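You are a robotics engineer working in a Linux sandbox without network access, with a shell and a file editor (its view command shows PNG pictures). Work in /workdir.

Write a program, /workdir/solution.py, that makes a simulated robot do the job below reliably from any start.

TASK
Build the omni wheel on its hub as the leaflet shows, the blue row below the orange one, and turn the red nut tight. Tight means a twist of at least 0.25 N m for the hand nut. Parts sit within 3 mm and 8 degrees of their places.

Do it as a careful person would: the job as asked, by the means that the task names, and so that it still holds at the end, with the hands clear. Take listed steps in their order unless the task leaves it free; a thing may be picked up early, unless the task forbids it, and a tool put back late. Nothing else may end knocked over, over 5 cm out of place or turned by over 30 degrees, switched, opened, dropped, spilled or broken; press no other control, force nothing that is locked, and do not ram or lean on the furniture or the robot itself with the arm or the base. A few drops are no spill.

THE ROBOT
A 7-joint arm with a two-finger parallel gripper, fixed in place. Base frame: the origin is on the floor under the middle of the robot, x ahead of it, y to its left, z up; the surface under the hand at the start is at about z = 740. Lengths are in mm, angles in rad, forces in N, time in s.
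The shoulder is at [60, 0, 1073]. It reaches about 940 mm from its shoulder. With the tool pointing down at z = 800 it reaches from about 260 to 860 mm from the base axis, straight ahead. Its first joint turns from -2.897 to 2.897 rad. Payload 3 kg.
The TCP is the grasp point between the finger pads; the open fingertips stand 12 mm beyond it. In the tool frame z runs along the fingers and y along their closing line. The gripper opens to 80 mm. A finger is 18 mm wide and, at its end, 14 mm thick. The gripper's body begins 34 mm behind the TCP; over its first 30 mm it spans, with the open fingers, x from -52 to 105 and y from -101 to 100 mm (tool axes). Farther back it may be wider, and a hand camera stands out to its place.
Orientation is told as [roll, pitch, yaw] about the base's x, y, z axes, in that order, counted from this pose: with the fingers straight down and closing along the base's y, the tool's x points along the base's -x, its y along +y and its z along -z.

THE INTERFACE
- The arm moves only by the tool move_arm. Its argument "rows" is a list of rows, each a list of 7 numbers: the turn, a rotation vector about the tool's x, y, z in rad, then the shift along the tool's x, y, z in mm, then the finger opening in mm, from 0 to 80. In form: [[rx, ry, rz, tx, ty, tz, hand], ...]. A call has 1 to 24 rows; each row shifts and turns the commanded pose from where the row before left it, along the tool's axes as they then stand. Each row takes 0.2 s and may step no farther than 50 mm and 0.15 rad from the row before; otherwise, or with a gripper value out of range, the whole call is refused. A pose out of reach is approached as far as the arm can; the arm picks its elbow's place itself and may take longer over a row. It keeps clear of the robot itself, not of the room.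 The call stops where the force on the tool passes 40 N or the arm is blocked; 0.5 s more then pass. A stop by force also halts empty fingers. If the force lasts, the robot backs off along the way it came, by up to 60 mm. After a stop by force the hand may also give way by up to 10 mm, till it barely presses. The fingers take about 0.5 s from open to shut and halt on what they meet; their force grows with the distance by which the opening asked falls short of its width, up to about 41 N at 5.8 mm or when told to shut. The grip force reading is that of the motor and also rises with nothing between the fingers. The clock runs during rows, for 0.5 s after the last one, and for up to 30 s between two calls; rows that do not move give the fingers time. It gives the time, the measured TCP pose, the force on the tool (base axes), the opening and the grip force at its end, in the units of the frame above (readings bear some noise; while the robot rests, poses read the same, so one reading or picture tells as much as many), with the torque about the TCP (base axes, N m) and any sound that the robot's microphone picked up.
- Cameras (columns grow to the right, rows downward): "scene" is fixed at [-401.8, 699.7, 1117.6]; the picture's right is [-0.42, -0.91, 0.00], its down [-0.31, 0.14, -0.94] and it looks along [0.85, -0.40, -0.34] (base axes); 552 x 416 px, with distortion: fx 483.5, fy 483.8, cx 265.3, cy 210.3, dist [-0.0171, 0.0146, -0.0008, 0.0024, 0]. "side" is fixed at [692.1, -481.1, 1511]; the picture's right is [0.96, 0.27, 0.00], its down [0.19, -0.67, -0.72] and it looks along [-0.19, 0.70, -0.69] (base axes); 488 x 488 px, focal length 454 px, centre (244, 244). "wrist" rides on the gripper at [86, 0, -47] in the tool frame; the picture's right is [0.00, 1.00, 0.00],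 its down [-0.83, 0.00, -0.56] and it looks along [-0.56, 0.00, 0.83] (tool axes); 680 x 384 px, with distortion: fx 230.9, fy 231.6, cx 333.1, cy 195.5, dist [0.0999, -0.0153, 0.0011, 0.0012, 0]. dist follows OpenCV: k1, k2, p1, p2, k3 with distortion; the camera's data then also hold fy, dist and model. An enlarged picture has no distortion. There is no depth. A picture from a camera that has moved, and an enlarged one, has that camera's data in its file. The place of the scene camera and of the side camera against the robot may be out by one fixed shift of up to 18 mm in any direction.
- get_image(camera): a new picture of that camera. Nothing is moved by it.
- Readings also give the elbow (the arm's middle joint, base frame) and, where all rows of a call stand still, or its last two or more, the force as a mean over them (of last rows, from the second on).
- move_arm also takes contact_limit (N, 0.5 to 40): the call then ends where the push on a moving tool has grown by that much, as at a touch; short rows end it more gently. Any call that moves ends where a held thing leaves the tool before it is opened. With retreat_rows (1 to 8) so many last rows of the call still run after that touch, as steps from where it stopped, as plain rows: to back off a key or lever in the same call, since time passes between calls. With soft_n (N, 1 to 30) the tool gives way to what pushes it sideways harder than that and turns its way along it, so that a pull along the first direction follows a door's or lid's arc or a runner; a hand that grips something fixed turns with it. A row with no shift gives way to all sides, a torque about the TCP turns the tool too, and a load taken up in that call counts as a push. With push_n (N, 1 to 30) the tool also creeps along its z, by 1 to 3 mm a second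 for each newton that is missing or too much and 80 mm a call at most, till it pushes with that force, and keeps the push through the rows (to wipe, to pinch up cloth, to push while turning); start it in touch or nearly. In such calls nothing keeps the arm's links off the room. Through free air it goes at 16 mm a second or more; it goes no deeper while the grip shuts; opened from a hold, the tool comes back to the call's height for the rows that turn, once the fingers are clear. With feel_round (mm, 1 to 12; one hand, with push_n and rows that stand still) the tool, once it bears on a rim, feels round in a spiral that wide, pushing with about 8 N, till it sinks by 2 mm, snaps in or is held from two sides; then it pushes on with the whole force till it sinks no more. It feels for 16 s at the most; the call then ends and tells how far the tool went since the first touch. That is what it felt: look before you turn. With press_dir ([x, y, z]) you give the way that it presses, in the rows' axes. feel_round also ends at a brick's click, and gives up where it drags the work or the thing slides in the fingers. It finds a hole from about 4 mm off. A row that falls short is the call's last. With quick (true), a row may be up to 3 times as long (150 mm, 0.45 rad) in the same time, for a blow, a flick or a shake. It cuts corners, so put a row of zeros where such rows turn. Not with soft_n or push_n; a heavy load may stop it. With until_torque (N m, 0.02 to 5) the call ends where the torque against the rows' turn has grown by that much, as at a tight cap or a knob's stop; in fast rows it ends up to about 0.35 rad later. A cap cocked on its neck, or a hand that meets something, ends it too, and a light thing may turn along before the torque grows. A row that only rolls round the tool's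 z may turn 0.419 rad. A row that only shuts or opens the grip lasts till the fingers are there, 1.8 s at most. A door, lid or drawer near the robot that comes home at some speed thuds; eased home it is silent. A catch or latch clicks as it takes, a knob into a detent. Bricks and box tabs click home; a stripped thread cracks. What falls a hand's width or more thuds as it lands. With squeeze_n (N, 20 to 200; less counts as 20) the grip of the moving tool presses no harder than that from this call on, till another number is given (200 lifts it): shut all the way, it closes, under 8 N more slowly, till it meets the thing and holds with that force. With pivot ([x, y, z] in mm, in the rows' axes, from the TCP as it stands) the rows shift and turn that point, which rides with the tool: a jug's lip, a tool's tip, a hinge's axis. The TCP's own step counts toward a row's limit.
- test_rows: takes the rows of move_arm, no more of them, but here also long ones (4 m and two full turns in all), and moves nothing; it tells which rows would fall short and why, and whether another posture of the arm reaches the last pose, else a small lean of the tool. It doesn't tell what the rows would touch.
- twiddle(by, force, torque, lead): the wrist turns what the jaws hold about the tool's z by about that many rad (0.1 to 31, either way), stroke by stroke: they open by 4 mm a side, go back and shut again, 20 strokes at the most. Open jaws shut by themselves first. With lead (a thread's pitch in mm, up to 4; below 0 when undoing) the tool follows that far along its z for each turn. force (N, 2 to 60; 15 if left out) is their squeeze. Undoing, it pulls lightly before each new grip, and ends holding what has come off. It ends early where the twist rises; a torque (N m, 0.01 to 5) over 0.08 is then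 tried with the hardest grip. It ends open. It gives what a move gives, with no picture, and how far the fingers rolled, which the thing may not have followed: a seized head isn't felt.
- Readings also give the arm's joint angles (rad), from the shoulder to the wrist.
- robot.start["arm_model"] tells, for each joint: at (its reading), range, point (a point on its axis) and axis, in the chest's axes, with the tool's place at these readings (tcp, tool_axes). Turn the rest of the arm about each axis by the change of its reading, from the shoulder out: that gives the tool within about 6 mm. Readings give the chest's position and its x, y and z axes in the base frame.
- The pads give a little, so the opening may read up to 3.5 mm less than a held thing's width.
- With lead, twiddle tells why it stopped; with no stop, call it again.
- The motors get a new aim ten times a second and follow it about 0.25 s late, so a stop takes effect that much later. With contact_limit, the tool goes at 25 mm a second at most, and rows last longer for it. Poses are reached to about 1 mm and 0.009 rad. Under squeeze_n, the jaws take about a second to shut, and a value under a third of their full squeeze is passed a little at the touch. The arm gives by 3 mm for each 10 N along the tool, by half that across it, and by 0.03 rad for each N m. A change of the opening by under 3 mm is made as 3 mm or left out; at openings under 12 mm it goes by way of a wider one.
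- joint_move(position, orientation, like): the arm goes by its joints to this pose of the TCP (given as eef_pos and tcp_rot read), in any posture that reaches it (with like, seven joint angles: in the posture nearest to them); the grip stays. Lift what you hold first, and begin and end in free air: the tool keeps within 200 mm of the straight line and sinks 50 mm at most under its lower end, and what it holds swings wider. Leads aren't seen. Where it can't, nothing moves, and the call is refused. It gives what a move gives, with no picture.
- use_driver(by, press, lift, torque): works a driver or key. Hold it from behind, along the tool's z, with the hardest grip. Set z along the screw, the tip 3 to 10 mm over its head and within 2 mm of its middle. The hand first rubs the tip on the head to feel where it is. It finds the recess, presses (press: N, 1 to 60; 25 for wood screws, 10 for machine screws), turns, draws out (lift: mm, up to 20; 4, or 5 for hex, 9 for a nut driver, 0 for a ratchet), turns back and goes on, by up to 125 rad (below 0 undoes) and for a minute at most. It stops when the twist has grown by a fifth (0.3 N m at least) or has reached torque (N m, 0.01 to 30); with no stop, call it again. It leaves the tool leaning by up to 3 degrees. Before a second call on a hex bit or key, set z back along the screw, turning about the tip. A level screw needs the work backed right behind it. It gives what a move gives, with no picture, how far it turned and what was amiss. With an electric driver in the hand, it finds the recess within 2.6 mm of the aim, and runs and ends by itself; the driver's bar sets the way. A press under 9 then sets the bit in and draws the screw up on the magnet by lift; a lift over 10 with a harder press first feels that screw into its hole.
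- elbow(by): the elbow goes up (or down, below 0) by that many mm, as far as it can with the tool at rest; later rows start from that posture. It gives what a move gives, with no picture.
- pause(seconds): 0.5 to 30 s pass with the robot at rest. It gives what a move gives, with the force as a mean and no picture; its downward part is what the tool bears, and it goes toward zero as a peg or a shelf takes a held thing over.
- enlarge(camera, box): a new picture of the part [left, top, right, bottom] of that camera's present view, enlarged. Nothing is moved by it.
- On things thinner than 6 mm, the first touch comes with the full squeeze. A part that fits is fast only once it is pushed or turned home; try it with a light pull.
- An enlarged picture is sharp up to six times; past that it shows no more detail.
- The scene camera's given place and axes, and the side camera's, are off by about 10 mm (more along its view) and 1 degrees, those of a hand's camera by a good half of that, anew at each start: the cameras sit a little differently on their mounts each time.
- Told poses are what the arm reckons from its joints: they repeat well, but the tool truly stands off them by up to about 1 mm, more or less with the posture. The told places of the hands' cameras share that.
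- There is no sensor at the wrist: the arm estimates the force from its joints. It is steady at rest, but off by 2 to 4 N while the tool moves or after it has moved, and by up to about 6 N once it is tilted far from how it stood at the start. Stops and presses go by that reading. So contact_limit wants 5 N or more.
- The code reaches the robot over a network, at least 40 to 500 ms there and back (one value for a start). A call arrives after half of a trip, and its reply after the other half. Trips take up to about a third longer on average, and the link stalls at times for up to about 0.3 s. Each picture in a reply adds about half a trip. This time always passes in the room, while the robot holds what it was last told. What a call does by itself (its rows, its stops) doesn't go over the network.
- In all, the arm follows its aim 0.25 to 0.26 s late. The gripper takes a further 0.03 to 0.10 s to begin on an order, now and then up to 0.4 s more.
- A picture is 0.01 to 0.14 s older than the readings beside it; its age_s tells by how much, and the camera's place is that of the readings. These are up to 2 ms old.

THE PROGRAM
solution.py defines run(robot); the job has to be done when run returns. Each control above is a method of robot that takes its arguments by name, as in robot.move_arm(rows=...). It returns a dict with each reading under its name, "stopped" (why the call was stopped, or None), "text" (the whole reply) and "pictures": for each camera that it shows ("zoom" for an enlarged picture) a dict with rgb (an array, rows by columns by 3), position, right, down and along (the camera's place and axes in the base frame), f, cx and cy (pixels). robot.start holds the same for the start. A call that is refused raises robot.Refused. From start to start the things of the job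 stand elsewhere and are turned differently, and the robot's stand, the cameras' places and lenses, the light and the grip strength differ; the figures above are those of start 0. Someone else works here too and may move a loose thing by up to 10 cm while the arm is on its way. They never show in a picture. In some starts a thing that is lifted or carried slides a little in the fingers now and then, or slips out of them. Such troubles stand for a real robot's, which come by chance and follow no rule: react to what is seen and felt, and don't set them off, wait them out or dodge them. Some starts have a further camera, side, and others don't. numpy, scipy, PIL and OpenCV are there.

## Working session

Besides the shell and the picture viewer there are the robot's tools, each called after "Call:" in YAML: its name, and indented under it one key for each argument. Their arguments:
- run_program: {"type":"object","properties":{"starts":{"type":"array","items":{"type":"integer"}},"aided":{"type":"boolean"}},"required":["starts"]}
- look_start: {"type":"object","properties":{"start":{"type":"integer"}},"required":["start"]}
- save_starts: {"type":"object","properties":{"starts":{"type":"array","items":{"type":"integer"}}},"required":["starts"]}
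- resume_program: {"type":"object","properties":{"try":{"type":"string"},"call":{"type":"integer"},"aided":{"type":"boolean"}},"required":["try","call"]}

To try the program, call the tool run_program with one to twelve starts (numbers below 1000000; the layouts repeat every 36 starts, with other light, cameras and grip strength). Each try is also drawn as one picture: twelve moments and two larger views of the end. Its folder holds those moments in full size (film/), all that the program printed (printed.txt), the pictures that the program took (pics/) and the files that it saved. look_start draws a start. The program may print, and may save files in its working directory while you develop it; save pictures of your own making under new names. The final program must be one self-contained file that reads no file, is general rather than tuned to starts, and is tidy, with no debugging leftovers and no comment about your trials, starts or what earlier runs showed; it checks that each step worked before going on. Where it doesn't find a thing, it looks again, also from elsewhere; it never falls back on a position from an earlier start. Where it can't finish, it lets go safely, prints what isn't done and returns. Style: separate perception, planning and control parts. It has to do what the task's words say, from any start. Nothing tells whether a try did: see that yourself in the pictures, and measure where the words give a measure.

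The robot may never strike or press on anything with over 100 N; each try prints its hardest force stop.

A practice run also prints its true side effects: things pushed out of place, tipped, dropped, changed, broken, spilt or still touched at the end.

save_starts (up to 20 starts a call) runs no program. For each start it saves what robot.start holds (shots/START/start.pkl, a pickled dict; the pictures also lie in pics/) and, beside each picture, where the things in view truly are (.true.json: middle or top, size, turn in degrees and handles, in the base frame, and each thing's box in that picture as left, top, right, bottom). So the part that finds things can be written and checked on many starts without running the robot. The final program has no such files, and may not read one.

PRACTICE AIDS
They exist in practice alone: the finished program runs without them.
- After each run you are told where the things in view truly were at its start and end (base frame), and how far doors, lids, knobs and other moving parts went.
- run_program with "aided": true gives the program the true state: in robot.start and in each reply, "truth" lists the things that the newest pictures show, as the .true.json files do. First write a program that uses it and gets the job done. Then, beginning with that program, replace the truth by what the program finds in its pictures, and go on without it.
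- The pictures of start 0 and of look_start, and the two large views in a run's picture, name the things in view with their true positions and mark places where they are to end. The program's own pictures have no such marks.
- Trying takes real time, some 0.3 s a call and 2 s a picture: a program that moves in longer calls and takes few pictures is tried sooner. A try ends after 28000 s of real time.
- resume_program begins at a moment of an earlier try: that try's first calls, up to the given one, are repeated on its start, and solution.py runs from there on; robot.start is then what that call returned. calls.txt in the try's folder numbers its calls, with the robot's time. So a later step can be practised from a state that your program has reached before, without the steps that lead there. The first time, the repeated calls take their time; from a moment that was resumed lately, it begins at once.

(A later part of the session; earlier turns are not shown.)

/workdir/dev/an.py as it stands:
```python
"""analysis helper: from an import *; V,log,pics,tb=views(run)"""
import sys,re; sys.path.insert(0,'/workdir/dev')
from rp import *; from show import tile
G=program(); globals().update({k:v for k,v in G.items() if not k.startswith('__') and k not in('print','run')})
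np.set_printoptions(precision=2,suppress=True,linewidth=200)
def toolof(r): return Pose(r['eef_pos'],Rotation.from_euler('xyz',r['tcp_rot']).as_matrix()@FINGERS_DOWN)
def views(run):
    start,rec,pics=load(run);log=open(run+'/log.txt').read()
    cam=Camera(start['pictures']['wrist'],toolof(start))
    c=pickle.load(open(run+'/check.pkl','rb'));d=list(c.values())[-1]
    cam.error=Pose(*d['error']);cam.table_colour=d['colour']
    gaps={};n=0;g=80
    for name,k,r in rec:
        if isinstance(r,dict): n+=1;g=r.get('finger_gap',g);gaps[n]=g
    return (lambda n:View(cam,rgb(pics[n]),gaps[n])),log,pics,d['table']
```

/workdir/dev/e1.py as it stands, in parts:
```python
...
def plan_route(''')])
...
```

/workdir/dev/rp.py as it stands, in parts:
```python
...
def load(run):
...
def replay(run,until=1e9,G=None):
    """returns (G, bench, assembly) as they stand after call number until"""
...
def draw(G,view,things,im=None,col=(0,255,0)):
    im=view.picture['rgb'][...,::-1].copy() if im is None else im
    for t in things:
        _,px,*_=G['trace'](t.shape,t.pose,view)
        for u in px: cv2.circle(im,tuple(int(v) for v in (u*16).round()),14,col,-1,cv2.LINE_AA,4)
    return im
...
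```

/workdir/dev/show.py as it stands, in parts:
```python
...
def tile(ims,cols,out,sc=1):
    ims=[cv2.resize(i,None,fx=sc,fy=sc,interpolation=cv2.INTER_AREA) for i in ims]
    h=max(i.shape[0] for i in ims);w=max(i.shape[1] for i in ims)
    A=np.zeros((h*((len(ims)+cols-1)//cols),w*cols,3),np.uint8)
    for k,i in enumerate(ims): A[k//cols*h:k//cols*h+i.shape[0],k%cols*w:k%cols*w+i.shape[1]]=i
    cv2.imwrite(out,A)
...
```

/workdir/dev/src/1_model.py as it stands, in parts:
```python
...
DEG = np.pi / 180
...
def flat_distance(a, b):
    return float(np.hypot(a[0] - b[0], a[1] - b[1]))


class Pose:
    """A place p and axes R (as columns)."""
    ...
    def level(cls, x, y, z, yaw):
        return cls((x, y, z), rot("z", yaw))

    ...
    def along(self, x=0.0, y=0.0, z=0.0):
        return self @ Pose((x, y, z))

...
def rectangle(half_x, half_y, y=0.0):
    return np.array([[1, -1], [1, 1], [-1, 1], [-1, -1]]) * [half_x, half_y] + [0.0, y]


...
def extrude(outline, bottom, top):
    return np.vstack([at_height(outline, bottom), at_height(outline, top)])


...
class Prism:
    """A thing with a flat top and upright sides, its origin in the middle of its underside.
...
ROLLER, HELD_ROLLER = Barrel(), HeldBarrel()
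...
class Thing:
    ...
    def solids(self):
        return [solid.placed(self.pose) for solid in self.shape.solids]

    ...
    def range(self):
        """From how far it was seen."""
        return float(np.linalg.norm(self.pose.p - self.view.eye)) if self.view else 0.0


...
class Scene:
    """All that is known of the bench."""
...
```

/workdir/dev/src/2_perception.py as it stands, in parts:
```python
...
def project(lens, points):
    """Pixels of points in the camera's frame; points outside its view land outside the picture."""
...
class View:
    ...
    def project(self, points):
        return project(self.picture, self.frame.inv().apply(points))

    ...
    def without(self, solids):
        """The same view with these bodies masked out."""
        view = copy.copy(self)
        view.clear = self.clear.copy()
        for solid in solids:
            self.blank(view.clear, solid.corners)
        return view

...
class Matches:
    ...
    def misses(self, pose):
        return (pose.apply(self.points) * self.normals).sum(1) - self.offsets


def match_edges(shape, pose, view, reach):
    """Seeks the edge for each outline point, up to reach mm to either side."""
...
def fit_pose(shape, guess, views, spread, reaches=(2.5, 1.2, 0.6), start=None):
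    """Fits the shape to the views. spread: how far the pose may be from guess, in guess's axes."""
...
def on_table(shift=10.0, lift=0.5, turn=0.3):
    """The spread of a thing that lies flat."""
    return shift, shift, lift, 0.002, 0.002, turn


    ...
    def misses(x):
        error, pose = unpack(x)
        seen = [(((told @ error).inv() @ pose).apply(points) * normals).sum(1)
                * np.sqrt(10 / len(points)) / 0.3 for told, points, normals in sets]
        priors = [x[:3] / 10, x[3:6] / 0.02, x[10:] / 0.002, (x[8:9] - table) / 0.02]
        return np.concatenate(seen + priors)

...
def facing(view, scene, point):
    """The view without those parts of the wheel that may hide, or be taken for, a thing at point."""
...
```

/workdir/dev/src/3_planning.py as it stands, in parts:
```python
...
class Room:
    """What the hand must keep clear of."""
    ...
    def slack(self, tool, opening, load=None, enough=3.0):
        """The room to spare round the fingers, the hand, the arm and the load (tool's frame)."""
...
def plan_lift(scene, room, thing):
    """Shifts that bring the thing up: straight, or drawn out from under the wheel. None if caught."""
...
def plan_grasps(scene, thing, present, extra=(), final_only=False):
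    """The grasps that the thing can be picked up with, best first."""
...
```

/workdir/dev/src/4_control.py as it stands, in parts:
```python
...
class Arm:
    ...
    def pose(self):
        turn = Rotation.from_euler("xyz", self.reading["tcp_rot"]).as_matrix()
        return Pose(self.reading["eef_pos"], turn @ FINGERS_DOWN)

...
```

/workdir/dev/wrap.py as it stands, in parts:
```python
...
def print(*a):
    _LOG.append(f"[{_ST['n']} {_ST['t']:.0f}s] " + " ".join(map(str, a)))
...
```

View /workdir/runs/019_start25/film.png

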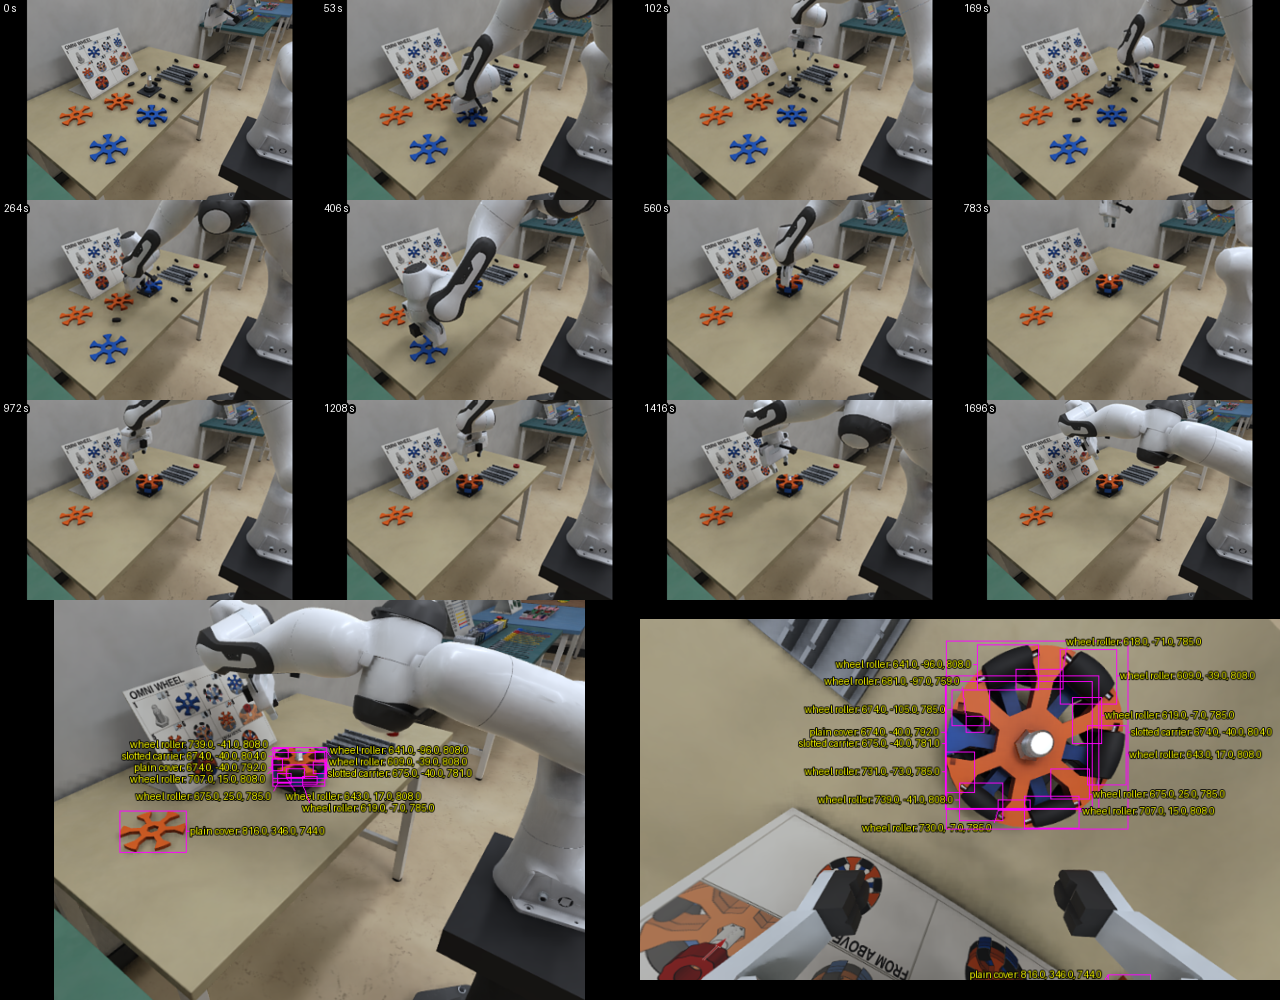

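```bash
cd /workdir; sed -n 2,50p runs/019_start25/log.txt | cut -c1-200; python dev/rp.py runs/019_start25 3 0.8 40-60
```

```text
[8 12s] leaflet [ 776.9 -102.5  740.  1245.6 -185.8  740.   827.3  180.9 1010. ]
[24 41s] calib 4 blueCarrier [528.2 138.  740. ] yaw 38.0 tilt 0.0 q 0.00 err [-2.5  4.9  3.6] [-2.5 -2.9  1.8] res 0.1 colour [157. 148. 122.]
[28 53s] press True [528.  137.8 766. ] [-1.0, 0.0, 7.7]
[29 54s] calib 4 blueCarrier [528.2 138.  740.4] yaw 38.0 tilt 0.0 q 0.00 err [-2.5  5.1  3.3] [-2.5 -2.9  1.9] res 0.1 colour [157. 148. 122.]
[29 54s] leaflet [ 886.6 -208.2  740.4  858.5  226.9  740.4 1041.2 -198.2 1010.4]
[29 54s] rack [ 643.7 -306.8  740.6] yaw -1.1 tilt 0.0 q 0.70
[33 63s] hub [675.2 -40.2 774.3] yaw -30.2 tilt 0.0 q 0.92 | base [676.7 -42.2 740.4] yaw 0.0 tilt 0.0 q 0.92
[36 68s] hub [675.  -40.1 774.3] yaw -29.7 tilt 0.0 q 0.99 | base [676.7 -42.2 740.4] yaw 0.0 tilt 0.0 q 0.92
[45 87s] stock roller [799. -24. 751.] 0.99; roller [ 705. -163.  751.] 0.98; roller [ 795. -299.  751.] 0.94; roller [681. -97. 757.] 0.93; roller [580. -25. 751.] 0.91; roller [ 574. -311.  755.] 0.
[45 87s] STEP 1 making room round the hub cpu 24
[48 94s] Trying again: there is no clear way.
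[57 119s]  measured roller [579.1 -24.  751.2] yaw -0.7 tilt 1.1 q 0.88
[59 123s]   feel short 1.1 [578.5 -24.1 756.3] [0.7, -0.5, 2.1]
[61 126s]  picked final=True gap 20.2 open 34 tilt 1 hand [0. 0. 6.] yaw 180
[64 132s]   feel short 0.7 [633.5 263.8 757.5] [0.0, -0.4, 1.8]
[66 135s]  released roller [634.  264.3 752.3] yaw 44.8 tilt 0.0 q 0.00
[75 146s]  measured roller [ 681.8 -100.3  762.1] yaw -3.9 tilt 1.4 q 0.72
[78 148s]  measured False roller [ 681.8 -100.3  762.1] yaw -3.9 tilt 1.4 q 0.72 fit 0.13
[81 151s]  gone
[87 158s]  measured roller [798.9 -25.1 751.2] yaw 72.3 tilt 0.8 q 0.81
[89 162s]   feel short 0.4 [798.6 -23.4 759.4] [1.4, 0.2, 2.0]
[91 166s]  picked final=True gap 20.2 open 34 tilt 13 hand [1.5 1.2 8.3] yaw 179
[94 171s]   feel short 0.4 [ 575.3 -154.6  760.2] [0.5, -1.2, 2.4]
[96 174s]  released roller [ 574.3 -155.6  751.8] yaw 45.1 tilt 0.0 q 0.00
[99 176s] STEP 2 the blue carrier cpu 49
[105 183s]  measured blueCarrier [527.8 137.6 740.5] yaw 38.0 tilt 0.1 q 0.85
[107 187s]   feel short 0.4 [527.4 137.6 756.4] [1.2, -1.1, 1.4]
[109 190s]  picked final=True gap 57.6 open 74 tilt 0 hand [ 0.  0. 16.] yaw -150
[110 190s]   held [ 0.6 -0.1 15.9] moved [ 0.8 -0.1 -0.1] turn [-0.1  0.1 -0.1] q 0.88
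[113 196s]   held [ 0.6 -0.1 15.9] moved [ 0. -0.  0.] turn [-0.   0.1  0. ] q 0.84
[116 202s]   feel short 0.9 [674.6 -39.6 835.1] [0.6, 0.1, 0.3]
[119 207s]   feel short 0.5 [675.3 -39.9 804.4] [-0.1, 0.1, 0.2]
[121 210s]  released blueCarrier [675.2 -40.5 788.5] yaw 30.1 tilt 0.2 q 0.00
[127 215s] ONHUB blueCarrier [675.2 -39.5 774.2] yaw 30.2 tilt 0.2 q 0.94 dz -0.1 dyaw 0.2
[127 215s] STEP 3 the blue row's rollers cpu 53
[133 222s]  measured roller [ 704.5 -163.7  751.3] yaw 20.1 tilt 0.8 q 0.89
[136 227s]   feel short 0.9 [ 704.7 -162.9  759.2] [0.3, 0.3, 1.1]
[138 230s]  picked final=True gap 20.2 open 34 tilt 1 hand [0.  0.  8.5] yaw 180
[139 230s]   held [ 1.  -0.1  8.2] moved [ 0.5 -0.1  0.1] turn [-0.  -0.2 -0.3] q 0.84
[142 236s]   held [ 0.9 -0.1  8.3] moved [-0.1 -0.   0.1] turn [-0.   0.1 -0.1] q 0.87
[142 236s]   carrier [675.2 -39.9 774.4] 30.14 q 0.98
[146 242s]   feel short 0.8 [732.9  -5.3 794.1] [1.4, -1.1, 1.7]
[147 242s]   in dz 0.1 q 0.98 kin [ 0.  -0.   0.7]
[149 245s]  released roller [731.4  -7.3 786.1] yaw 119.9 tilt 16.6 q 0.00
[150 245s]   carrier [675.1 -40.4 774.4] 30.39 q 0.95
[150 245s] SEAT True off [ 1.1 -0.2  0. ] axle [-0.4 -0.4] q 0.68
[156 253s]  measured roller [ 572.9 -154.7  751.4] yaw 45.2 tilt 1.8 q 0.68
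[158 257s]   feel short 0.6 [ 572.2 -154.6  757.5] [0.6, -1.4, 0.8]
[160 260s]  picked final=True gap 20.2 open 34 tilt 2 hand [0. 0. 6.] yaw 180
```

View /workdir/dev/m.png

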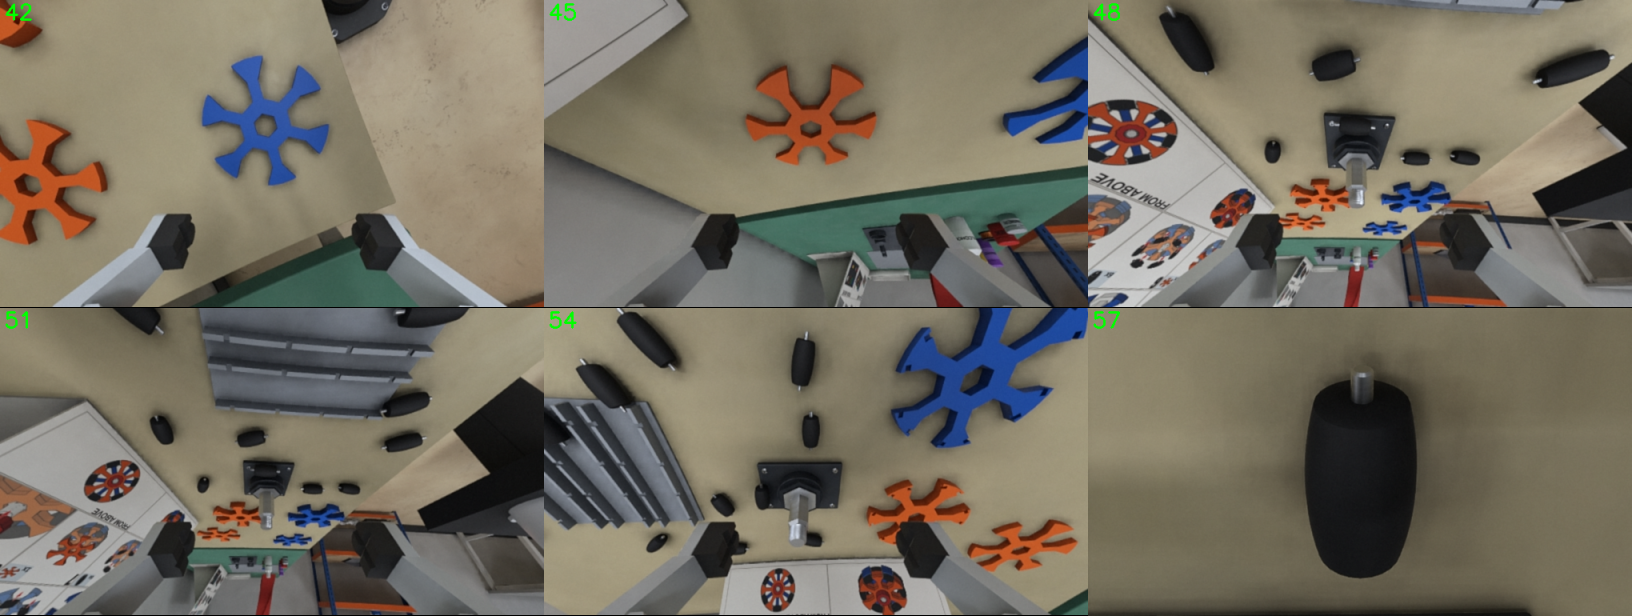

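```bash
cd /workdir; python dev/rp.py runs/019_start25 3 0.9 33 36 72-81; ls shots/25 shots/25/pics; python - <<'E'
import json,glob,numpy as np
print(json.load(open(glob.glob('shots/25/pics/*scene.true.json')[0]))if 0 else '')
for s in range(36):
    th={}
    for f in glob.glob(f'shots/{s}/**/*.true.json',recursive=True):
        d=json.load(open(f)); d=d if isinstance(d,list) else d.get('things',d)
        for t in d: th[tuple(t.get('middle',t.get('top')))]=t
    odd=[(k,t.get('turn',t.get('turned'))) for k,t in th.items() if 'roller' in str(t) and k[2]>751.6]
    print(s,len(th),odd)
E
```

```text
shots/25:
pics
start.pkl

shots/25/pics:
000_scene.json
000_scene.png
000_scene.true.json
000_side.json
000_side.png
000_side.true.json
000_wrist.json
000_wrist.png
000_wrist.true.json
Traceback (most recent call last):
  File "<stdin>", line 7, in <module>
TypeError: 'NoneType' object is not iterable
```

View /workdir/dev/m.png

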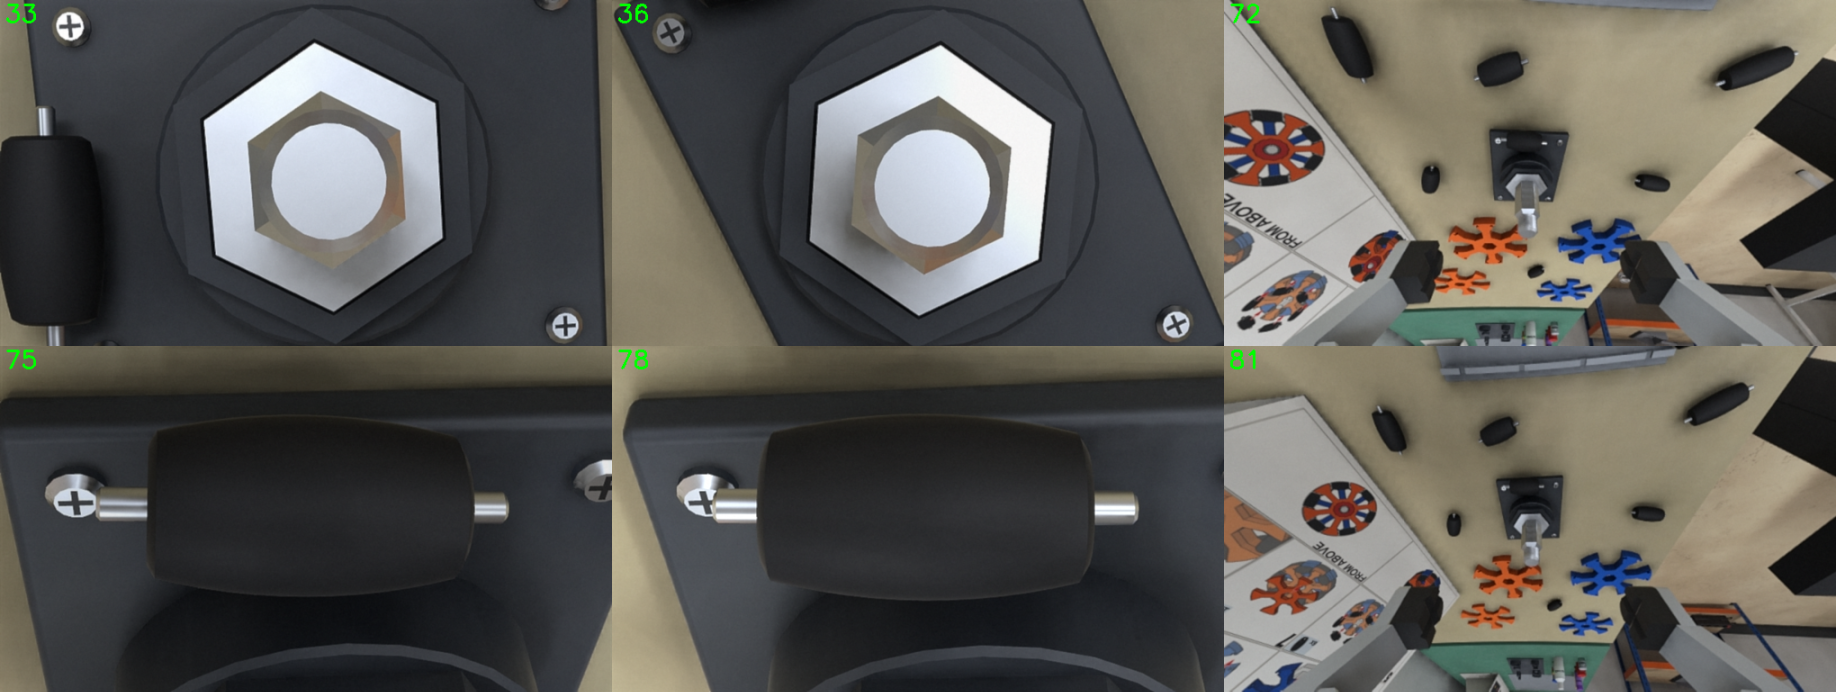

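```bash
cd /workdir; head -c 900 shots/25/pics/000_scene.true.json; python - <<'E'
import json,glob,numpy as np
print()
for s in range(36):
    th={}
    for f in glob.glob(f'shots/{s}/**/*.true.json',recursive=True):
        d=json.load(open(f)); d=d if isinstance(d,list) else d.get('things',d)
        for t in d:
            if t.get('middle'): th[tuple(t['middle'])]=t
    odd=[list(k) for k,t in th.items() if 'roller' in str(t) and k[2]>751.6]
    print(s,len(th),odd)
E
```

```text
{"time_s": 0.0, "things": [{"name": "slotted carrier", "centre": [528.0, 138.0, 747.0], "size": [143.0, 149.0, 14.0], "yaw": 158.0, "tilt": 0, "foot_top_z": [740.0, 754.0], "box": [228, 218, 292, 264]}, {"name": "wheel roller", "centre": [488.0, -392.0, 751.0], "size": [50.0, 21.0, 21.0], "yaw": -52.0, "tilt": 0, "foot_top_z": [740.0, 761.0], "box": [367, 152, 377, 163]}, {"name": "wheel roller", "centre": [763.0, -488.0, 751.0], "size": [50.0, 21.0, 21.0], "yaw": -31.0, "tilt": 0, "foot_top_z": [740.0, 761.0], "box": [306, 122, 316, 130]}, {"name": "wheel roller", "centre": [574.0, -311.0, 755.0], "size": [50.0, 21.0, 21.0], "yaw": 8.0, "tilt": 3, "foot_top_z": [743.0, 767.0], "box": [327, 154, 343, 162]}, {"name": "wheel roller", "centre": [494.0, -169.0, 751.0], "size": [50.0, 21.0, 21.0], "yaw": -151.0, "tilt": 0, "foot_top_z": [740.0, 761.0], "box": [327, 183, 346, 190]}, {"name": "
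0 0 []
1 0 []
2 0 []
3 0 []
4 0 []
5 0 []
6 0 []
7 0 []
8 0 []
9 0 []
10 0 []
11 0 []
12 0 []
13 0 []
14 0 []
15 0 []
16 0 []
17 0 []
18 0 []
19 0 []
20 0 []
21 0 []
22 0 []
23 0 []
24 0 []
25 0 []
26 0 []
27 0 []
28 0 []
29 0 []
30 0 []
31 0 []
32 0 []
33 0 []
34 0 []
35 0 []
```

```bash
cd /workdir; python - <<'E'
import json,glob,numpy as np
for s in range(36):
    th={}
    for f in glob.glob(f'shots/{s}/**/*.true.json',recursive=True):
        for t in json.load(open(f))['things']: th[tuple(t['centre'])]=t
    odd=[([int(x) for x in k],t['tilt']) for k,t in th.items() if 'roller' in t['name'] and (k[2]>751.6 or t['tilt']>1)]
    odd2=[([int(x) for x in k],t['tilt'],t['name']) for k,t in th.items() if 'roller' not in t['name'] and (t['foot_top_z'][0]>740.6 or t['tilt']>0)]
    print(s,len(th),odd,odd2)
E
```

```text
0 16 [([602, 150, 755], 0)] []
1 16 [] []
2 16 [([533, 214, 755], 3), ([695, 271, 755], 3), ([467, 231, 753], 16), ([569, 118, 751], 7)] []
3 16 [] []
4 16 [([599, 348, 751], 60)] []
5 16 [([619, 250, 751], 8)] []
6 16 [] []
7 16 [([727, -176, 755], 0)] []
8 16 [([565, 387, 751], 90)] []
9 16 [([583, 106, 755], 0)] []
10 16 [([655, 83, 755], 0), ([659, 192, 755], 0)] []
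11 16 [([717, -363, 751], 5), ([626, -117, 752], 21), ([506, -216, 755], 3)] []
12 16 [([534, 220, 755], 0)] []
13 16 [([562, 155, 755], 0)] []
14 16 [] []
15 16 [([716, 182, 755], 3)] []
16 16 [] []
17 16 [([520, 292, 755], 0)] []
18 16 [] []
19 16 [] []
20 16 [] []
21 16 [] []
22 16 [] []
23 16 [] []
24 16 [([445, 348, 752], 14)] []
25 16 [([574, -311, 755], 3), ([533, -229, 751], 7), ([681, -97, 759], 0)] []
26 16 [([697, 76, 751], 8), ([549, 183, 755], 0)] []
27 16 [] []
28 16 [([303, 421, 754], 19), ([405, 335, 759], 0)] []
29 16 [([689, 221, 755], 0)] []
30 16 [([501, 64, 759], 0)] []
31 16 [([588, 50, 751], 90), ([479, 192, 755], 3)] []
32 16 [] []
33 16 [] []
34 16 [([373, 107, 751], 30), ([544, 127, 755], 4)] []
35 16 [([707, 214, 751], 120)] []
```

```bash
cd /workdir; cat > dev/t21.py <<'E'
from an import *
V,log,pics,tb=views('runs/019_start25')
c=pickle.load(open('runs/019_start25/check.pkl','rb'));d=list(c.values())[0]
sc=Scene(table=tb); sc.rack,sc.base,sc.hub=map(G['_unpack'],d['fix'])
print(sc.base.pose.p,sc.base.pose.yaw,sc.hub.pose.p)
true=Pose.level(681,-97,tb+18.9,-4*DEG)
ims=[]
for n in (8,33,48,51,54,72,75,78,81):
    if n not in pics: continue
    v=facing(V(n),sc,true.p)
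    t=fit_pose(ROLLER,true,[v],(10,10,.1,.01,.01,.3)); m=match_edges(ROLLER,t.pose,v,.6)
    print(n,t.pose.p,f'{t.pose.yaw/DEG:.1f} q {t.quality:.2f} sought {m.sought} found {len(m.points)} pixel {m.pixel:.2f}')
    if n in (33,75,78):
        im=draw(G,v,[t,sc.base]); im[v.clear<1]//=2; ims.append(cv2.convertScaleAbs(im,alpha=2))
    if n in (48,72,81):
        im=draw(G,v,[]);im[v.clear<1]//=2;u=v.project(true.p).astype(int); ims.append(cv2.resize(cv2.convertScaleAbs(im[max(0,u[1]-45):u[1]+45,u[0]-80:u[0]+80],alpha=2),(680,384),interpolation=cv2.INTER_NEAREST))
tile(ims,3,'dev/m.png',.9)
for h in (6,8):
  for n in (33,36,72,81):
    B=Prism([rectangle(45,60)],h,'dark',[extrude(rectangle(45,60),0,h)],np.pi)
    t=fit_pose(B,sc.base.pose,[V(n).without(sc.hub.solids())],on_table(4,.01,.1));m=match_edges(B,t.pose,V(n),2.5);print(h,n,t.pose.p,t.pose.yaw/DEG,t.quality,np.median(m.misses(t.pose)))
E
python dev/t21.py
```

```text
[675.07 -40.12 740.4 ] 0.0 [675.07 -40.12 774.3 ]
8 [681.  -97.  759.3] -4.0 q 0.00 sought 0 found 0 pixel 1.00
33 [680.67 -96.91 759.31] -3.5 q 0.68 sought 66 found 48 pixel 0.18
48 [681.1  -99.08 759.3 ] -9.4 q 0.48 sought 59 found 46 pixel 0.94
51 [681.33 -97.22 759.31] -3.6 q 0.60 sought 46 found 34 pixel 1.35
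54 [680.61 -96.61 759.28] -4.5 q 0.94 sought 90 found 87 pixel 1.14
72 [681.62 -98.09 759.32] -7.3 q 0.68 sought 68 found 57 pixel 0.94
75 [681.32 -97.93 759.58] -6.4 q 0.92 sought 58 found 56 pixel 0.11
78 [680.42 -97.69 759.23] -2.6 q 0.70 sought 57 found 46 pixel 0.11
81 [680.97 -99.11 759.31] 1.2 q 0.70 sought 75 found 59 pixel 1.13
6 33 [676.92 -40.15 740.4 ] -0.07033424091061732 0.6388888888888888 -0.029595096799766907
6 36 [674.97 -39.88 740.4 ] -0.05330033340188371 0.9743589743589743 -0.10637045072326146
6 72 [675.43 -39.54 740.4 ] -0.008895381206283293 0.927536231884058 0.07789296038856719
6 81 [675.37 -40.55 740.4 ] 0.00879123034685001 0.9436619718309859 0.1719924180638941
8 33 [675.07 -40.66 740.4 ] 0.07673789858710459 0.4864864864864865 -0.07807044717885958
8 36 [674.99 -39.06 740.4 ] -0.5297140695235291 0.7368421052631579 0.06130254082714259
8 72 [675.57 -44.19 740.4 ] -0.17975840957024886 0.8351648351648352 0.2981179287169482
8 81 [675.25 -44.39 740.4 ] 0.16046449624758413 0.8586956521739131 0.1708116298029836
```

View /workdir/dev/m.png

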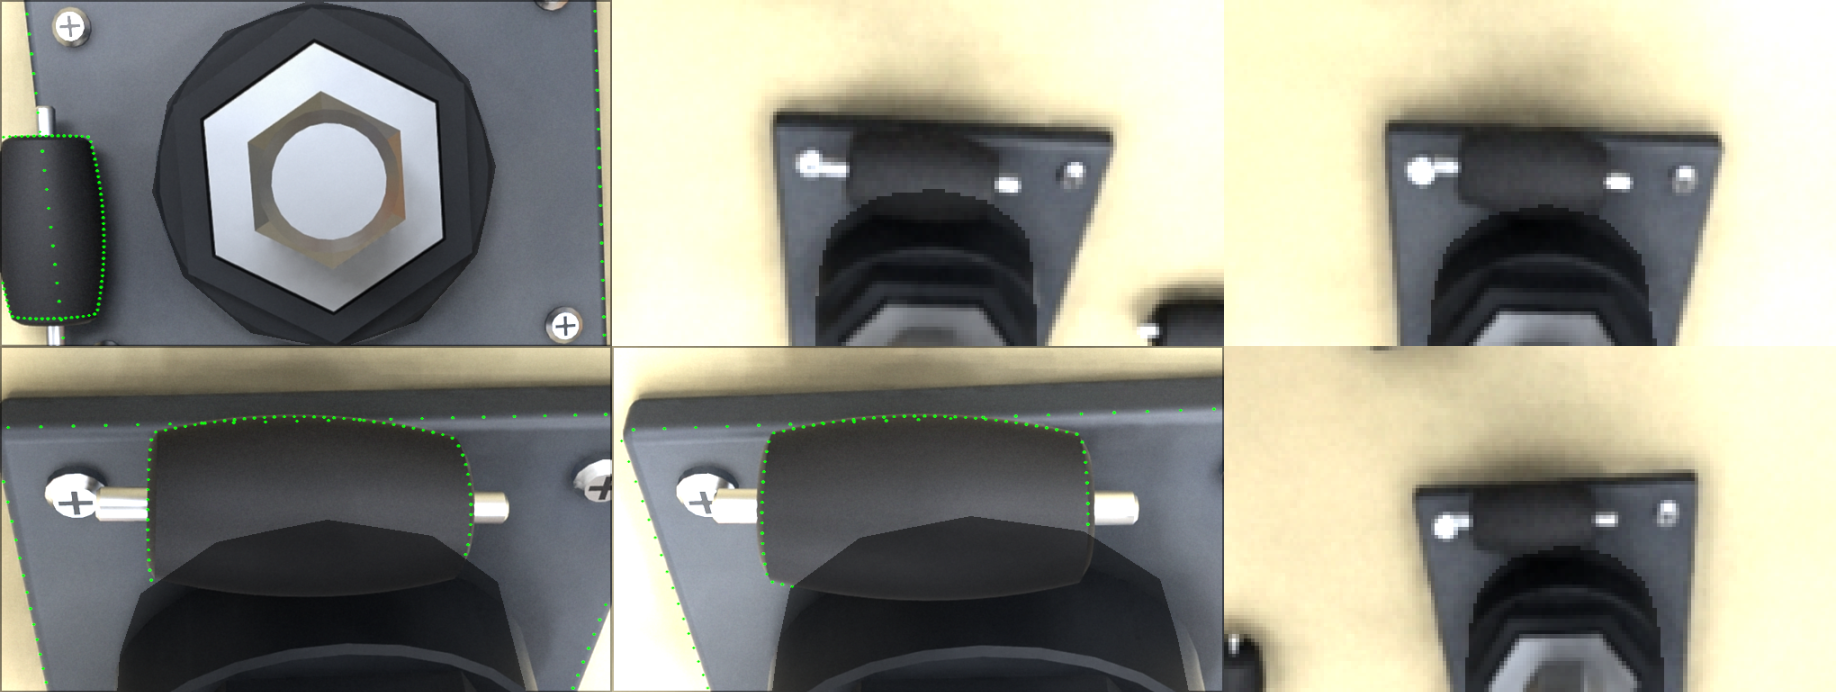

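```bash
cd /workdir; cat > dev/t22.py <<'E'
import sys; sys.path.insert(0,'/workdir/dev')
from rp import *
G,b,a=replay('runs/019_start25',48)
globals().update({k:v for k,v in G.items() if not k.startswith('__') and k not in('print','run')})
sc=b.scene
for t in sc.loose:
    if flat_distance(t.pose.p,sc.hub.pose.p)<130:
        print(G['_f'](t)); room=Room(sc,t); print(plan_lift(sc,room,t))
        for g in itertools.islice(plan_grasps(sc,t,b.arm.aim),3):
            tool=t.pose@g.hand; print('  ',g.final,g.width,g.opening,tool.p,tool.tilt/DEG,tool.yaw/DEG, room.slack(tool,g.opening), plan_route(sc,b.arm.aim,tool.along(z=-45),g.opening) is not None)
E
python dev/t22.py
```

```text
roller [798.9 -24.5 751.3] yaw 72.3 tilt 0.1 q 0.99
[array([ 0.,  0., 15.]), array([ 0.,  0., 30.]), array([ 0.,  0., 45.])]
   True 21.6 33.6 [798.2 -22.7 759.6] 12.885716573042055 -109.08108182983572 3.0 True
   True 21.6 26.6 [798.2 -22.7 759.6] 12.885716573042055 -109.08108182983572 3.0 True
   True 21.6 33.6 [797.7 -24.1 759.7] 8.00110442619498 -107.6747519218101 1.9278359168683892 True
roller [ 704.8 -164.3  751.3] yaw 20.2 tilt 0.2 q 0.94
[array([ 0.,  0., 15.]), array([ 0.,  0., 30.]), array([ 0.,  0., 45.])]
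   True 21.6 33.6 [ 704.8 -164.3  757.3] 0.17943156509915797 -159.7952971126905 3.0 True
   True 21.6 33.6 [ 704.8 -164.3  754.8] 0.17943156509915797 -159.7952971126905 3.0 True
   True 21.6 26.6 [ 704.8 -164.3  757.3] 0.17943156509915797 -159.7952971126905 3.0 True
roller [680.3 -93.5 751.3] yaw -15.8 tilt 0.3 q 0.67
[array([ 0.,  0., 15.]), array([ 0.,  0., 30.]), array([ 0.,  0., 45.])]
roller [580.  -24.6 751.3] yaw -0.3 tilt 0.1 q 0.91
[array([ 0.,  0., 15.]), array([ 0.,  0., 30.]), array([ 0.,  0., 45.])]
   True 21.6 33.6 [580.  -24.6 757.3] 0.14656606165443817 179.67746689233672 3.0 True
   True 21.6 33.6 [580.  -24.6 754.8] 0.14656606165443817 179.67746689233672 3.0 True
   True 21.6 26.6 [580.  -24.6 757.3] 0.14656606165443817 179.67746689233672 3.0 True
```

```bash
cd /workdir; cat > dev/lg.sh <<'E'
# lg.sh RUN A B : log lines between call numbers
awk -F'[[ ]' -v a=$2 -v b=$3 '$2>=a && $2<=b' runs/$1/log.txt | cut -c1-${4:-170}
E
sh dev/lg.sh 019_start5 415 520; echo; sh dev/lg.sh 019_start11 320 352; echo; sh dev/lg.sh 019_start11 385 425;  echo; sh dev/lg.sh 019_start0 512 550
```

```text
[417 470s]   feel short 2.0 [453.6 246.1 814.7] [-4.9, -5.5, 5.0]
[418 470s]   MISS dz -1.1 q 0.35 kin [-1.9  0.5  1.2]
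[423 478s]   held [-0.3 -0.3  6.3] moved [-3.1  0.4  2.1] turn [ 0.  -1.   0.3] q 0.62
[423 478s]   carrier [433.3 308.2 798.6] 48.64 q 0.74
[429 484s]   feel short 1.8 [455.1 247.4 818.8] [-0.9, -1.5, 3.5]
[430 484s]   in dz -0.5 q 0.84 kin [0.9 0.7 3.1]
[432 487s]  released roller [454.7 247.5 812.5] yaw -161.8 tilt 0.4 q 0.00
[433 487s]   carrier [433.5 308.2 798.6] 49.09 q 0.86
[433 487s] SEAT False off [-1.7 -1.1 -2.3] axle [-0.1 -2. ] q 0.72
[433 487s] Trying again: the roller isn't in its slots.
[443 495s] ONHUB orangeCarrier [435.2 308.1 798.9] yaw 49.0 tilt 0.2 q 0.66 dz 1.0 dyaw -0.1
[443 495s] SEAT True off [ 1.   0.9 -0. ] axle [-0.1 -0. ] q 0.66
[443 495s] SEAT True off [ 1.4  0.9 -0. ] axle [-0.1 -0. ] q 0.63
[443 495s] SEAT True off [-0.1  0.  -0. ] axle [-0.1  0. ] q 0.50
[443 495s] SEAT True off [ 1.6  0.  -0. ] axle [ 0.9 -0. ] q 0.57
[443 495s] strays 
[449 505s]  measured roller [ 694.9 -153.5  751.7] yaw 110.5 tilt 0.7 q 0.74
[451 508s]   feel short 0.7 [ 695.2 -153.7  758.3] [-0.6, -1.5, -0.8]
[453 510s]  picked final=True gap 20.2 open 34 tilt 1 hand [0. 0. 6.] yaw -0
[454 510s]   held [ 0.1 -0.3  6.4] moved [-0.1 -0.3 -0.2] turn [-0.  -0.1  0.3] q 0.91
[457 514s]   held [ 0.8 -0.4  6.1] moved [ 0.7 -0.1 -0.3] turn [ 0.   0.5 -0. ] q 0.63
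[457 514s]   carrier [433.5 306.7 799. ] 49.06 q 0.84
[462 520s]   feel short 3.1 [455.1 244.9 820.3] [-1.6, -1.0, 5.7]
[463 520s]   MISS dz -1.0 q 0.16 kin [-0.5 -0.9  4.4]
[467 522s]   held [ 0.4 -0.4  6.3] moved [-0.4  0.   0.2] turn [ 0.  -0.2 -0. ] q 0.67
[467 522s]   carrier [433.1 306.6 798.8] 47.54 q 0.87
[471 527s]   feel short 2.8 [455.2 245.5 820. ] [0.0, -2.5, 4.9]
[472 527s]   MISS dz -6.7 q 0.13 kin [ 2.3 -0.2  4. ]
[476 530s]   held [-0.2 -0.3  6.6] moved [-0.5  0.1  0.3] turn [-0.  -0.3 -0.2] q 0.70
[476 530s]   carrier [433.9 306.7 798.9] 45.60 q 0.79
[481 535s]   feel short 2.6 [451.  243.8 820.3] [-0.2, -0.9, 8.3]
[482 535s]   MISS dz -7.7 q 0.15 kin [-0.3 -0.4  4. ]
[486 538s]   held [ 0.1 -0.4  6.5] moved [ 0.3 -0.  -0.2] turn [-0.   0.1  0. ] q 0.70
[486 538s]   carrier [433.8 307.  798.6] 45.73 q 0.78
[493 545s]   feel short 3.1 [452.4 245.1 820.3] [-0.7, -2.0, 6.5]
[494 545s]   MISS dz 0.1 q 0.16 kin [1.1 0.  4.4]
[495 547s] Trying again: the roller doesn't go into its slots.
[500 556s]   feel short 0.7 [326.6 449.7 758.8] [-0.5, 0.2, -0.7]
[502 558s]  released roller [326.5 449.3 752.3] yaw 180.0 tilt 0.1 q 0.00
[514 569s] ONHUB orangeCarrier [435.5 308.1 798.5] yaw 45.5 tilt 0.3 q 0.76 dz 0.5 dyaw -0.3
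[514 569s] SEAT True off [ 0.6  0.8 -0. ] axle [ 0.1 -0. ] q 0.53
[514 569s] SEAT True off [ 0.9  0.7 -0. ] axle [-0.4 -0. ] q 0.61
[514 569s] SEAT True off [ 0.2  0.2 -0. ] axle [-0.7  0. ] q 0.59
[514 569s] SEAT True off [ 0.3  0.1 -0. ] axle [-0.5  0. ] q 0.47
[514 569s] strays roller [454.  246.3 809.7] yaw 16.6 tilt 0.8 q 0.52
[520 576s]  measured roller [454.2 246.  808.6] yaw 17.7 tilt 7.1 q 0.55

[320 410s]  released orangeCarrier [625.1 -39.5 797.6] yaw -0.1 tilt 0.1 q 0.00
[326 415s] ONHUB orangeCarrier [624.9 -39.  797.7] yaw -0.1 tilt 0.2 q 0.63 dz -0.0 dyaw 0.2
[326 415s] STEP 6 the orange row's rollers cpu 57
[332 422s]  measured roller [ 431.8 -351.8  751.3] yaw 107.4 tilt 1.2 q 0.91
[334 426s]   feel short 0.6 [ 432.2 -352.4  757.2] [-0.1, 1.5, 2.2]
[336 428s]  picked final=True gap 20.1 open 34 tilt 1 hand [0. 0. 6.] yaw -0
[337 428s]   held [-0.2  0.3  6.1] moved [-0.8  0.3  0.2] turn [ 0.  -0.7  0.1] q 0.93
[340 432s]   held [-0.1  0.2  6.1] moved [ 0.1 -0.   0. ] turn [0.  0.2 0. ] q 0.85
[340 432s] Trying again: the carrier has moved.
[345 441s]   feel short 0.8 [609.3 123.4 757.8] [-0.2, 1.7, 1.3]
[347 444s]  released roller [609.5 123.5 751.7] yaw 135.1 tilt 0.2 q 0.00

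[386 486s]  measured roller [ 708.6 -441.9  751.4] yaw 64.4 tilt 1.0 q 0.92
[388 490s]   feel short 0.9 [ 709.1 -441.9  758.1] [-0.1, 1.4, 1.2]
[390 493s]  picked final=True gap 20.1 open 34 tilt 1 hand [0. 0. 6.] yaw -0
[391 493s]   held [-0.4  0.3  7.1] moved [-0.1  0.3  0.3] turn [ 0.  -0.3 -0.3] q 0.99
[394 497s]   held [-0.5  0.2  7.2] moved [-0.1 -0.1  0.1] turn [-0.  0. -0.] q 0.84
[394 497s]   carrier [624.6 -38.7 797.9] 0.17 q 0.79
[398 502s]   feel short 0.6 [656.7  17.4 817.6] [-0.7, 1.4, 0.8]
[399 502s]   in dz -0.3 q 0.76 kin [-0.3  0.2  1.9]
[401 505s]  released roller [657.2  17.3 810.4] yaw 150.3 tilt 0.4 q 0.00
[402 505s]   carrier [624.8 -38.8 797.8] 0.23 q 0.85
[402 505s] SEAT False off [-0.2  0.1 -0.7] axle [-0.1 -4.4] q 0.63
[402 505s] Trying again: the roller isn't in its slots.
[412 516s] ONHUB orangeCarrier [625.2 -39.  797.5] yaw 0.2 tilt 0.2 q 0.67 dz -0.2 dyaw -0.0
[412 516s] SEAT True off [-1.1 -0.4 -0. ] axle [-0.5  0. ] q 0.58
[412 516s] strays roller [658.4  17.4 807.7] yaw 150.9 tilt 2.4 q 0.59
[418 525s]  measured roller [658.4  16.7 810.5] yaw 149.3 tilt 9.4 q 0.62
[421 529s]   feel short 0.5 [659.4  15.9 816.1] [-0.7, 1.8, 1.9]
[423 532s]  picked final=True gap 20.1 open 27 tilt 9 hand [0. 0. 6.] yaw -0

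[512 733s]  measured roller [666.8 326.5 751.5] yaw 44.7 tilt 3.5 q 0.87
[514 737s]   feel short 1.0 [668.7 327.4 757.8] [-0.2, 0.6, -1.3]
[516 740s]  picked final=True gap 20.0 open 34 tilt 14 hand [1.  0.  5.9] yaw 180
[517 740s]   held [ 0.6 -0.   6.4] moved [ 0.3 -0.  -0.3] turn [ 0.1  0.1 -0.2] q 0.83
[520 744s]   held [ 0.5 -0.1  6.5] moved [-0.1 -0.   0.1] turn [ 0.  -0.1  0. ] q 0.88
[520 744s]   carrier [505.5 307.3 798. ] 45.84 q 0.91
[525 751s]   feel short 0.7 [569.1 292.8 816.1] [-0.2, 0.3, -0.4]
[526 751s]   in dz 0.2 q 0.97 kin [-0.2  0.4  1. ]
[528 755s]  released roller [568.1 291.4 809.8] yaw 75.5 tilt 5.9 q 0.00
[529 755s]   carrier [505.2 307.6 798.1] 45.79 q 0.91
[529 755s] SEAT False off [0.6 0.4 0.5] axle [ 0.2 -4.5] q 0.63
[529 755s] Trying again: the roller isn't in its slots.
[539 765s] ONHUB orangeCarrier [505.3 307.8 797.9] yaw 45.7 tilt 0.1 q 0.81 dz -0.1 dyaw -0.1
[539 765s] SEAT True off [-0.1  0.2  0. ] axle [-0.7  0. ] q 0.60
[539 765s] SEAT True off [-0.3  0.2 -0. ] axle [ 0. -0.] q 0.61
[539 765s] SEAT True off [ 0.2 -0.4 -0. ] axle [ 0.6 -0. ] q 0.61
[539 765s] SEAT True off [-0.1 -0.3 -0. ] axle [-0.5  0. ] q 0.60
[539 765s] SEAT True off [ 0.4 -0.4 -0. ] axle [ 0.6 -0. ] q 0.44
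[539 765s] strays roller [567.9 292.4 809.1] yaw 73.7 tilt 7.8 q 0.68
[545 775s]  measured roller [568.1 293.3 810.3] yaw 76.4 tilt 8.0 q 0.60
[547 779s]   feel short 1.1 [568.5 295.5 819. ] [0.0, 1.1, -0.1]
[549 782s]  picked final=True gap 19.7 open 27 tilt 8 hand [0.  0.  8.5] yaw 180
```

```bash
cd /workdir; sh dev/lg.sh 019_start5 400 417; sh dev/lg.sh 019_start5 520 545; cat > dev/mm.py <<'E'
# mm.py cols scale RUN:n,n,n RUN:a-b ...
import sys; sys.path.insert(0,'/workdir/dev')
from rp import *; from show import tile
ims=[]
for arg in sys.argv[3:]:
    run,spec=arg.split(':'); _,_,pics=load('runs/'+run)
    for a in spec.split(','):
        lo,hi=(map(int,a.split('-')) if '-' in a else (int(a),)*2)
        for n in sorted(pics):
            if lo<=n<=hi:
                im=cv2.imread(pics[n]['file']);im=(255*(im/255.)**.7).astype(np.uint8);cv2.putText(im,f"{run.split('start')[1]}:{n}",(5,24),0,.9,(0,255,0),2);ims.append(im)
tile(ims,int(sys.argv[1]),'/workdir/dev/m.png',float(sys.argv[2]))
E
python dev/mm.py 4 0.7 019_start5:405-443,457,463,514 019_start11:340,399,402,412 019_start0:526,529,539
```

```text
[403 454s]  measured roller [722.8  -9.6 751.6] yaw 20.0 tilt 0.6 q 0.69
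[406 459s]   feel short 0.4 [722.9  -9.3 757.3] [-0.6, -1.0, -0.9]
[408 461s]  picked final=True gap 20.2 open 34 tilt 0 hand [0. 0. 6.] yaw 180
[409 461s]   held [ 0.5 -0.3  5.4] moved [ 0.3 -0.3 -0.3] turn [-0.   0.2  0.2] q 0.96
[412 464s]   held [ 2.8 -0.7  4.2] moved [ 2.3 -0.4 -1.3] turn [-0.   1.6 -0.2] q 0.70
[412 464s]   carrier [433.6 306.7 798.6] 47.51 q 0.77
[417 470s]   feel short 2.0 [453.6 246.1 814.7] [-4.9, -5.5, 5.0]
[520 576s]  measured roller [454.2 246.  808.6] yaw 17.7 tilt 7.1 q 0.55
[522 579s]   feel short 0.6 [454.9 246.5 814.1] [-1.2, -0.3, 0.3]
[524 582s]  picked final=True gap 20.2 open 27 tilt 7 hand [0. 0. 6.] yaw 180
[527 589s]   feel short 0.7 [266.6 348.4 758.1] [-0.9, -0.6, -1.2]
[529 592s]  released roller [266.5 348.4 752.6] yaw 0.3 tilt 0.3 q 0.00
[538 600s] ONHUB orangeCarrier [435.4 308.4 798.4] yaw 45.6 tilt 0.4 q 0.78 dz 0.5 dyaw 0.1
[538 600s] SEAT True off [ 0.3  0.7 -0. ] axle [ 0. -0.] q 0.51
[538 600s] SEAT True off [ 1.   0.7 -0. ] axle [ 0.2 -0. ] q 0.64
[538 600s] SEAT True off [ 0.1  0.4 -0. ] axle [-1.1  0. ] q 0.59
[538 600s] SEAT True off [ 0.7  0.2 -0. ] axle [-0.5  0. ] q 0.44
[538 600s] strays 
[544 608s]  measured roller [265.7 349.5 751.7] yaw -1.3 tilt 2.1 q 0.67
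```

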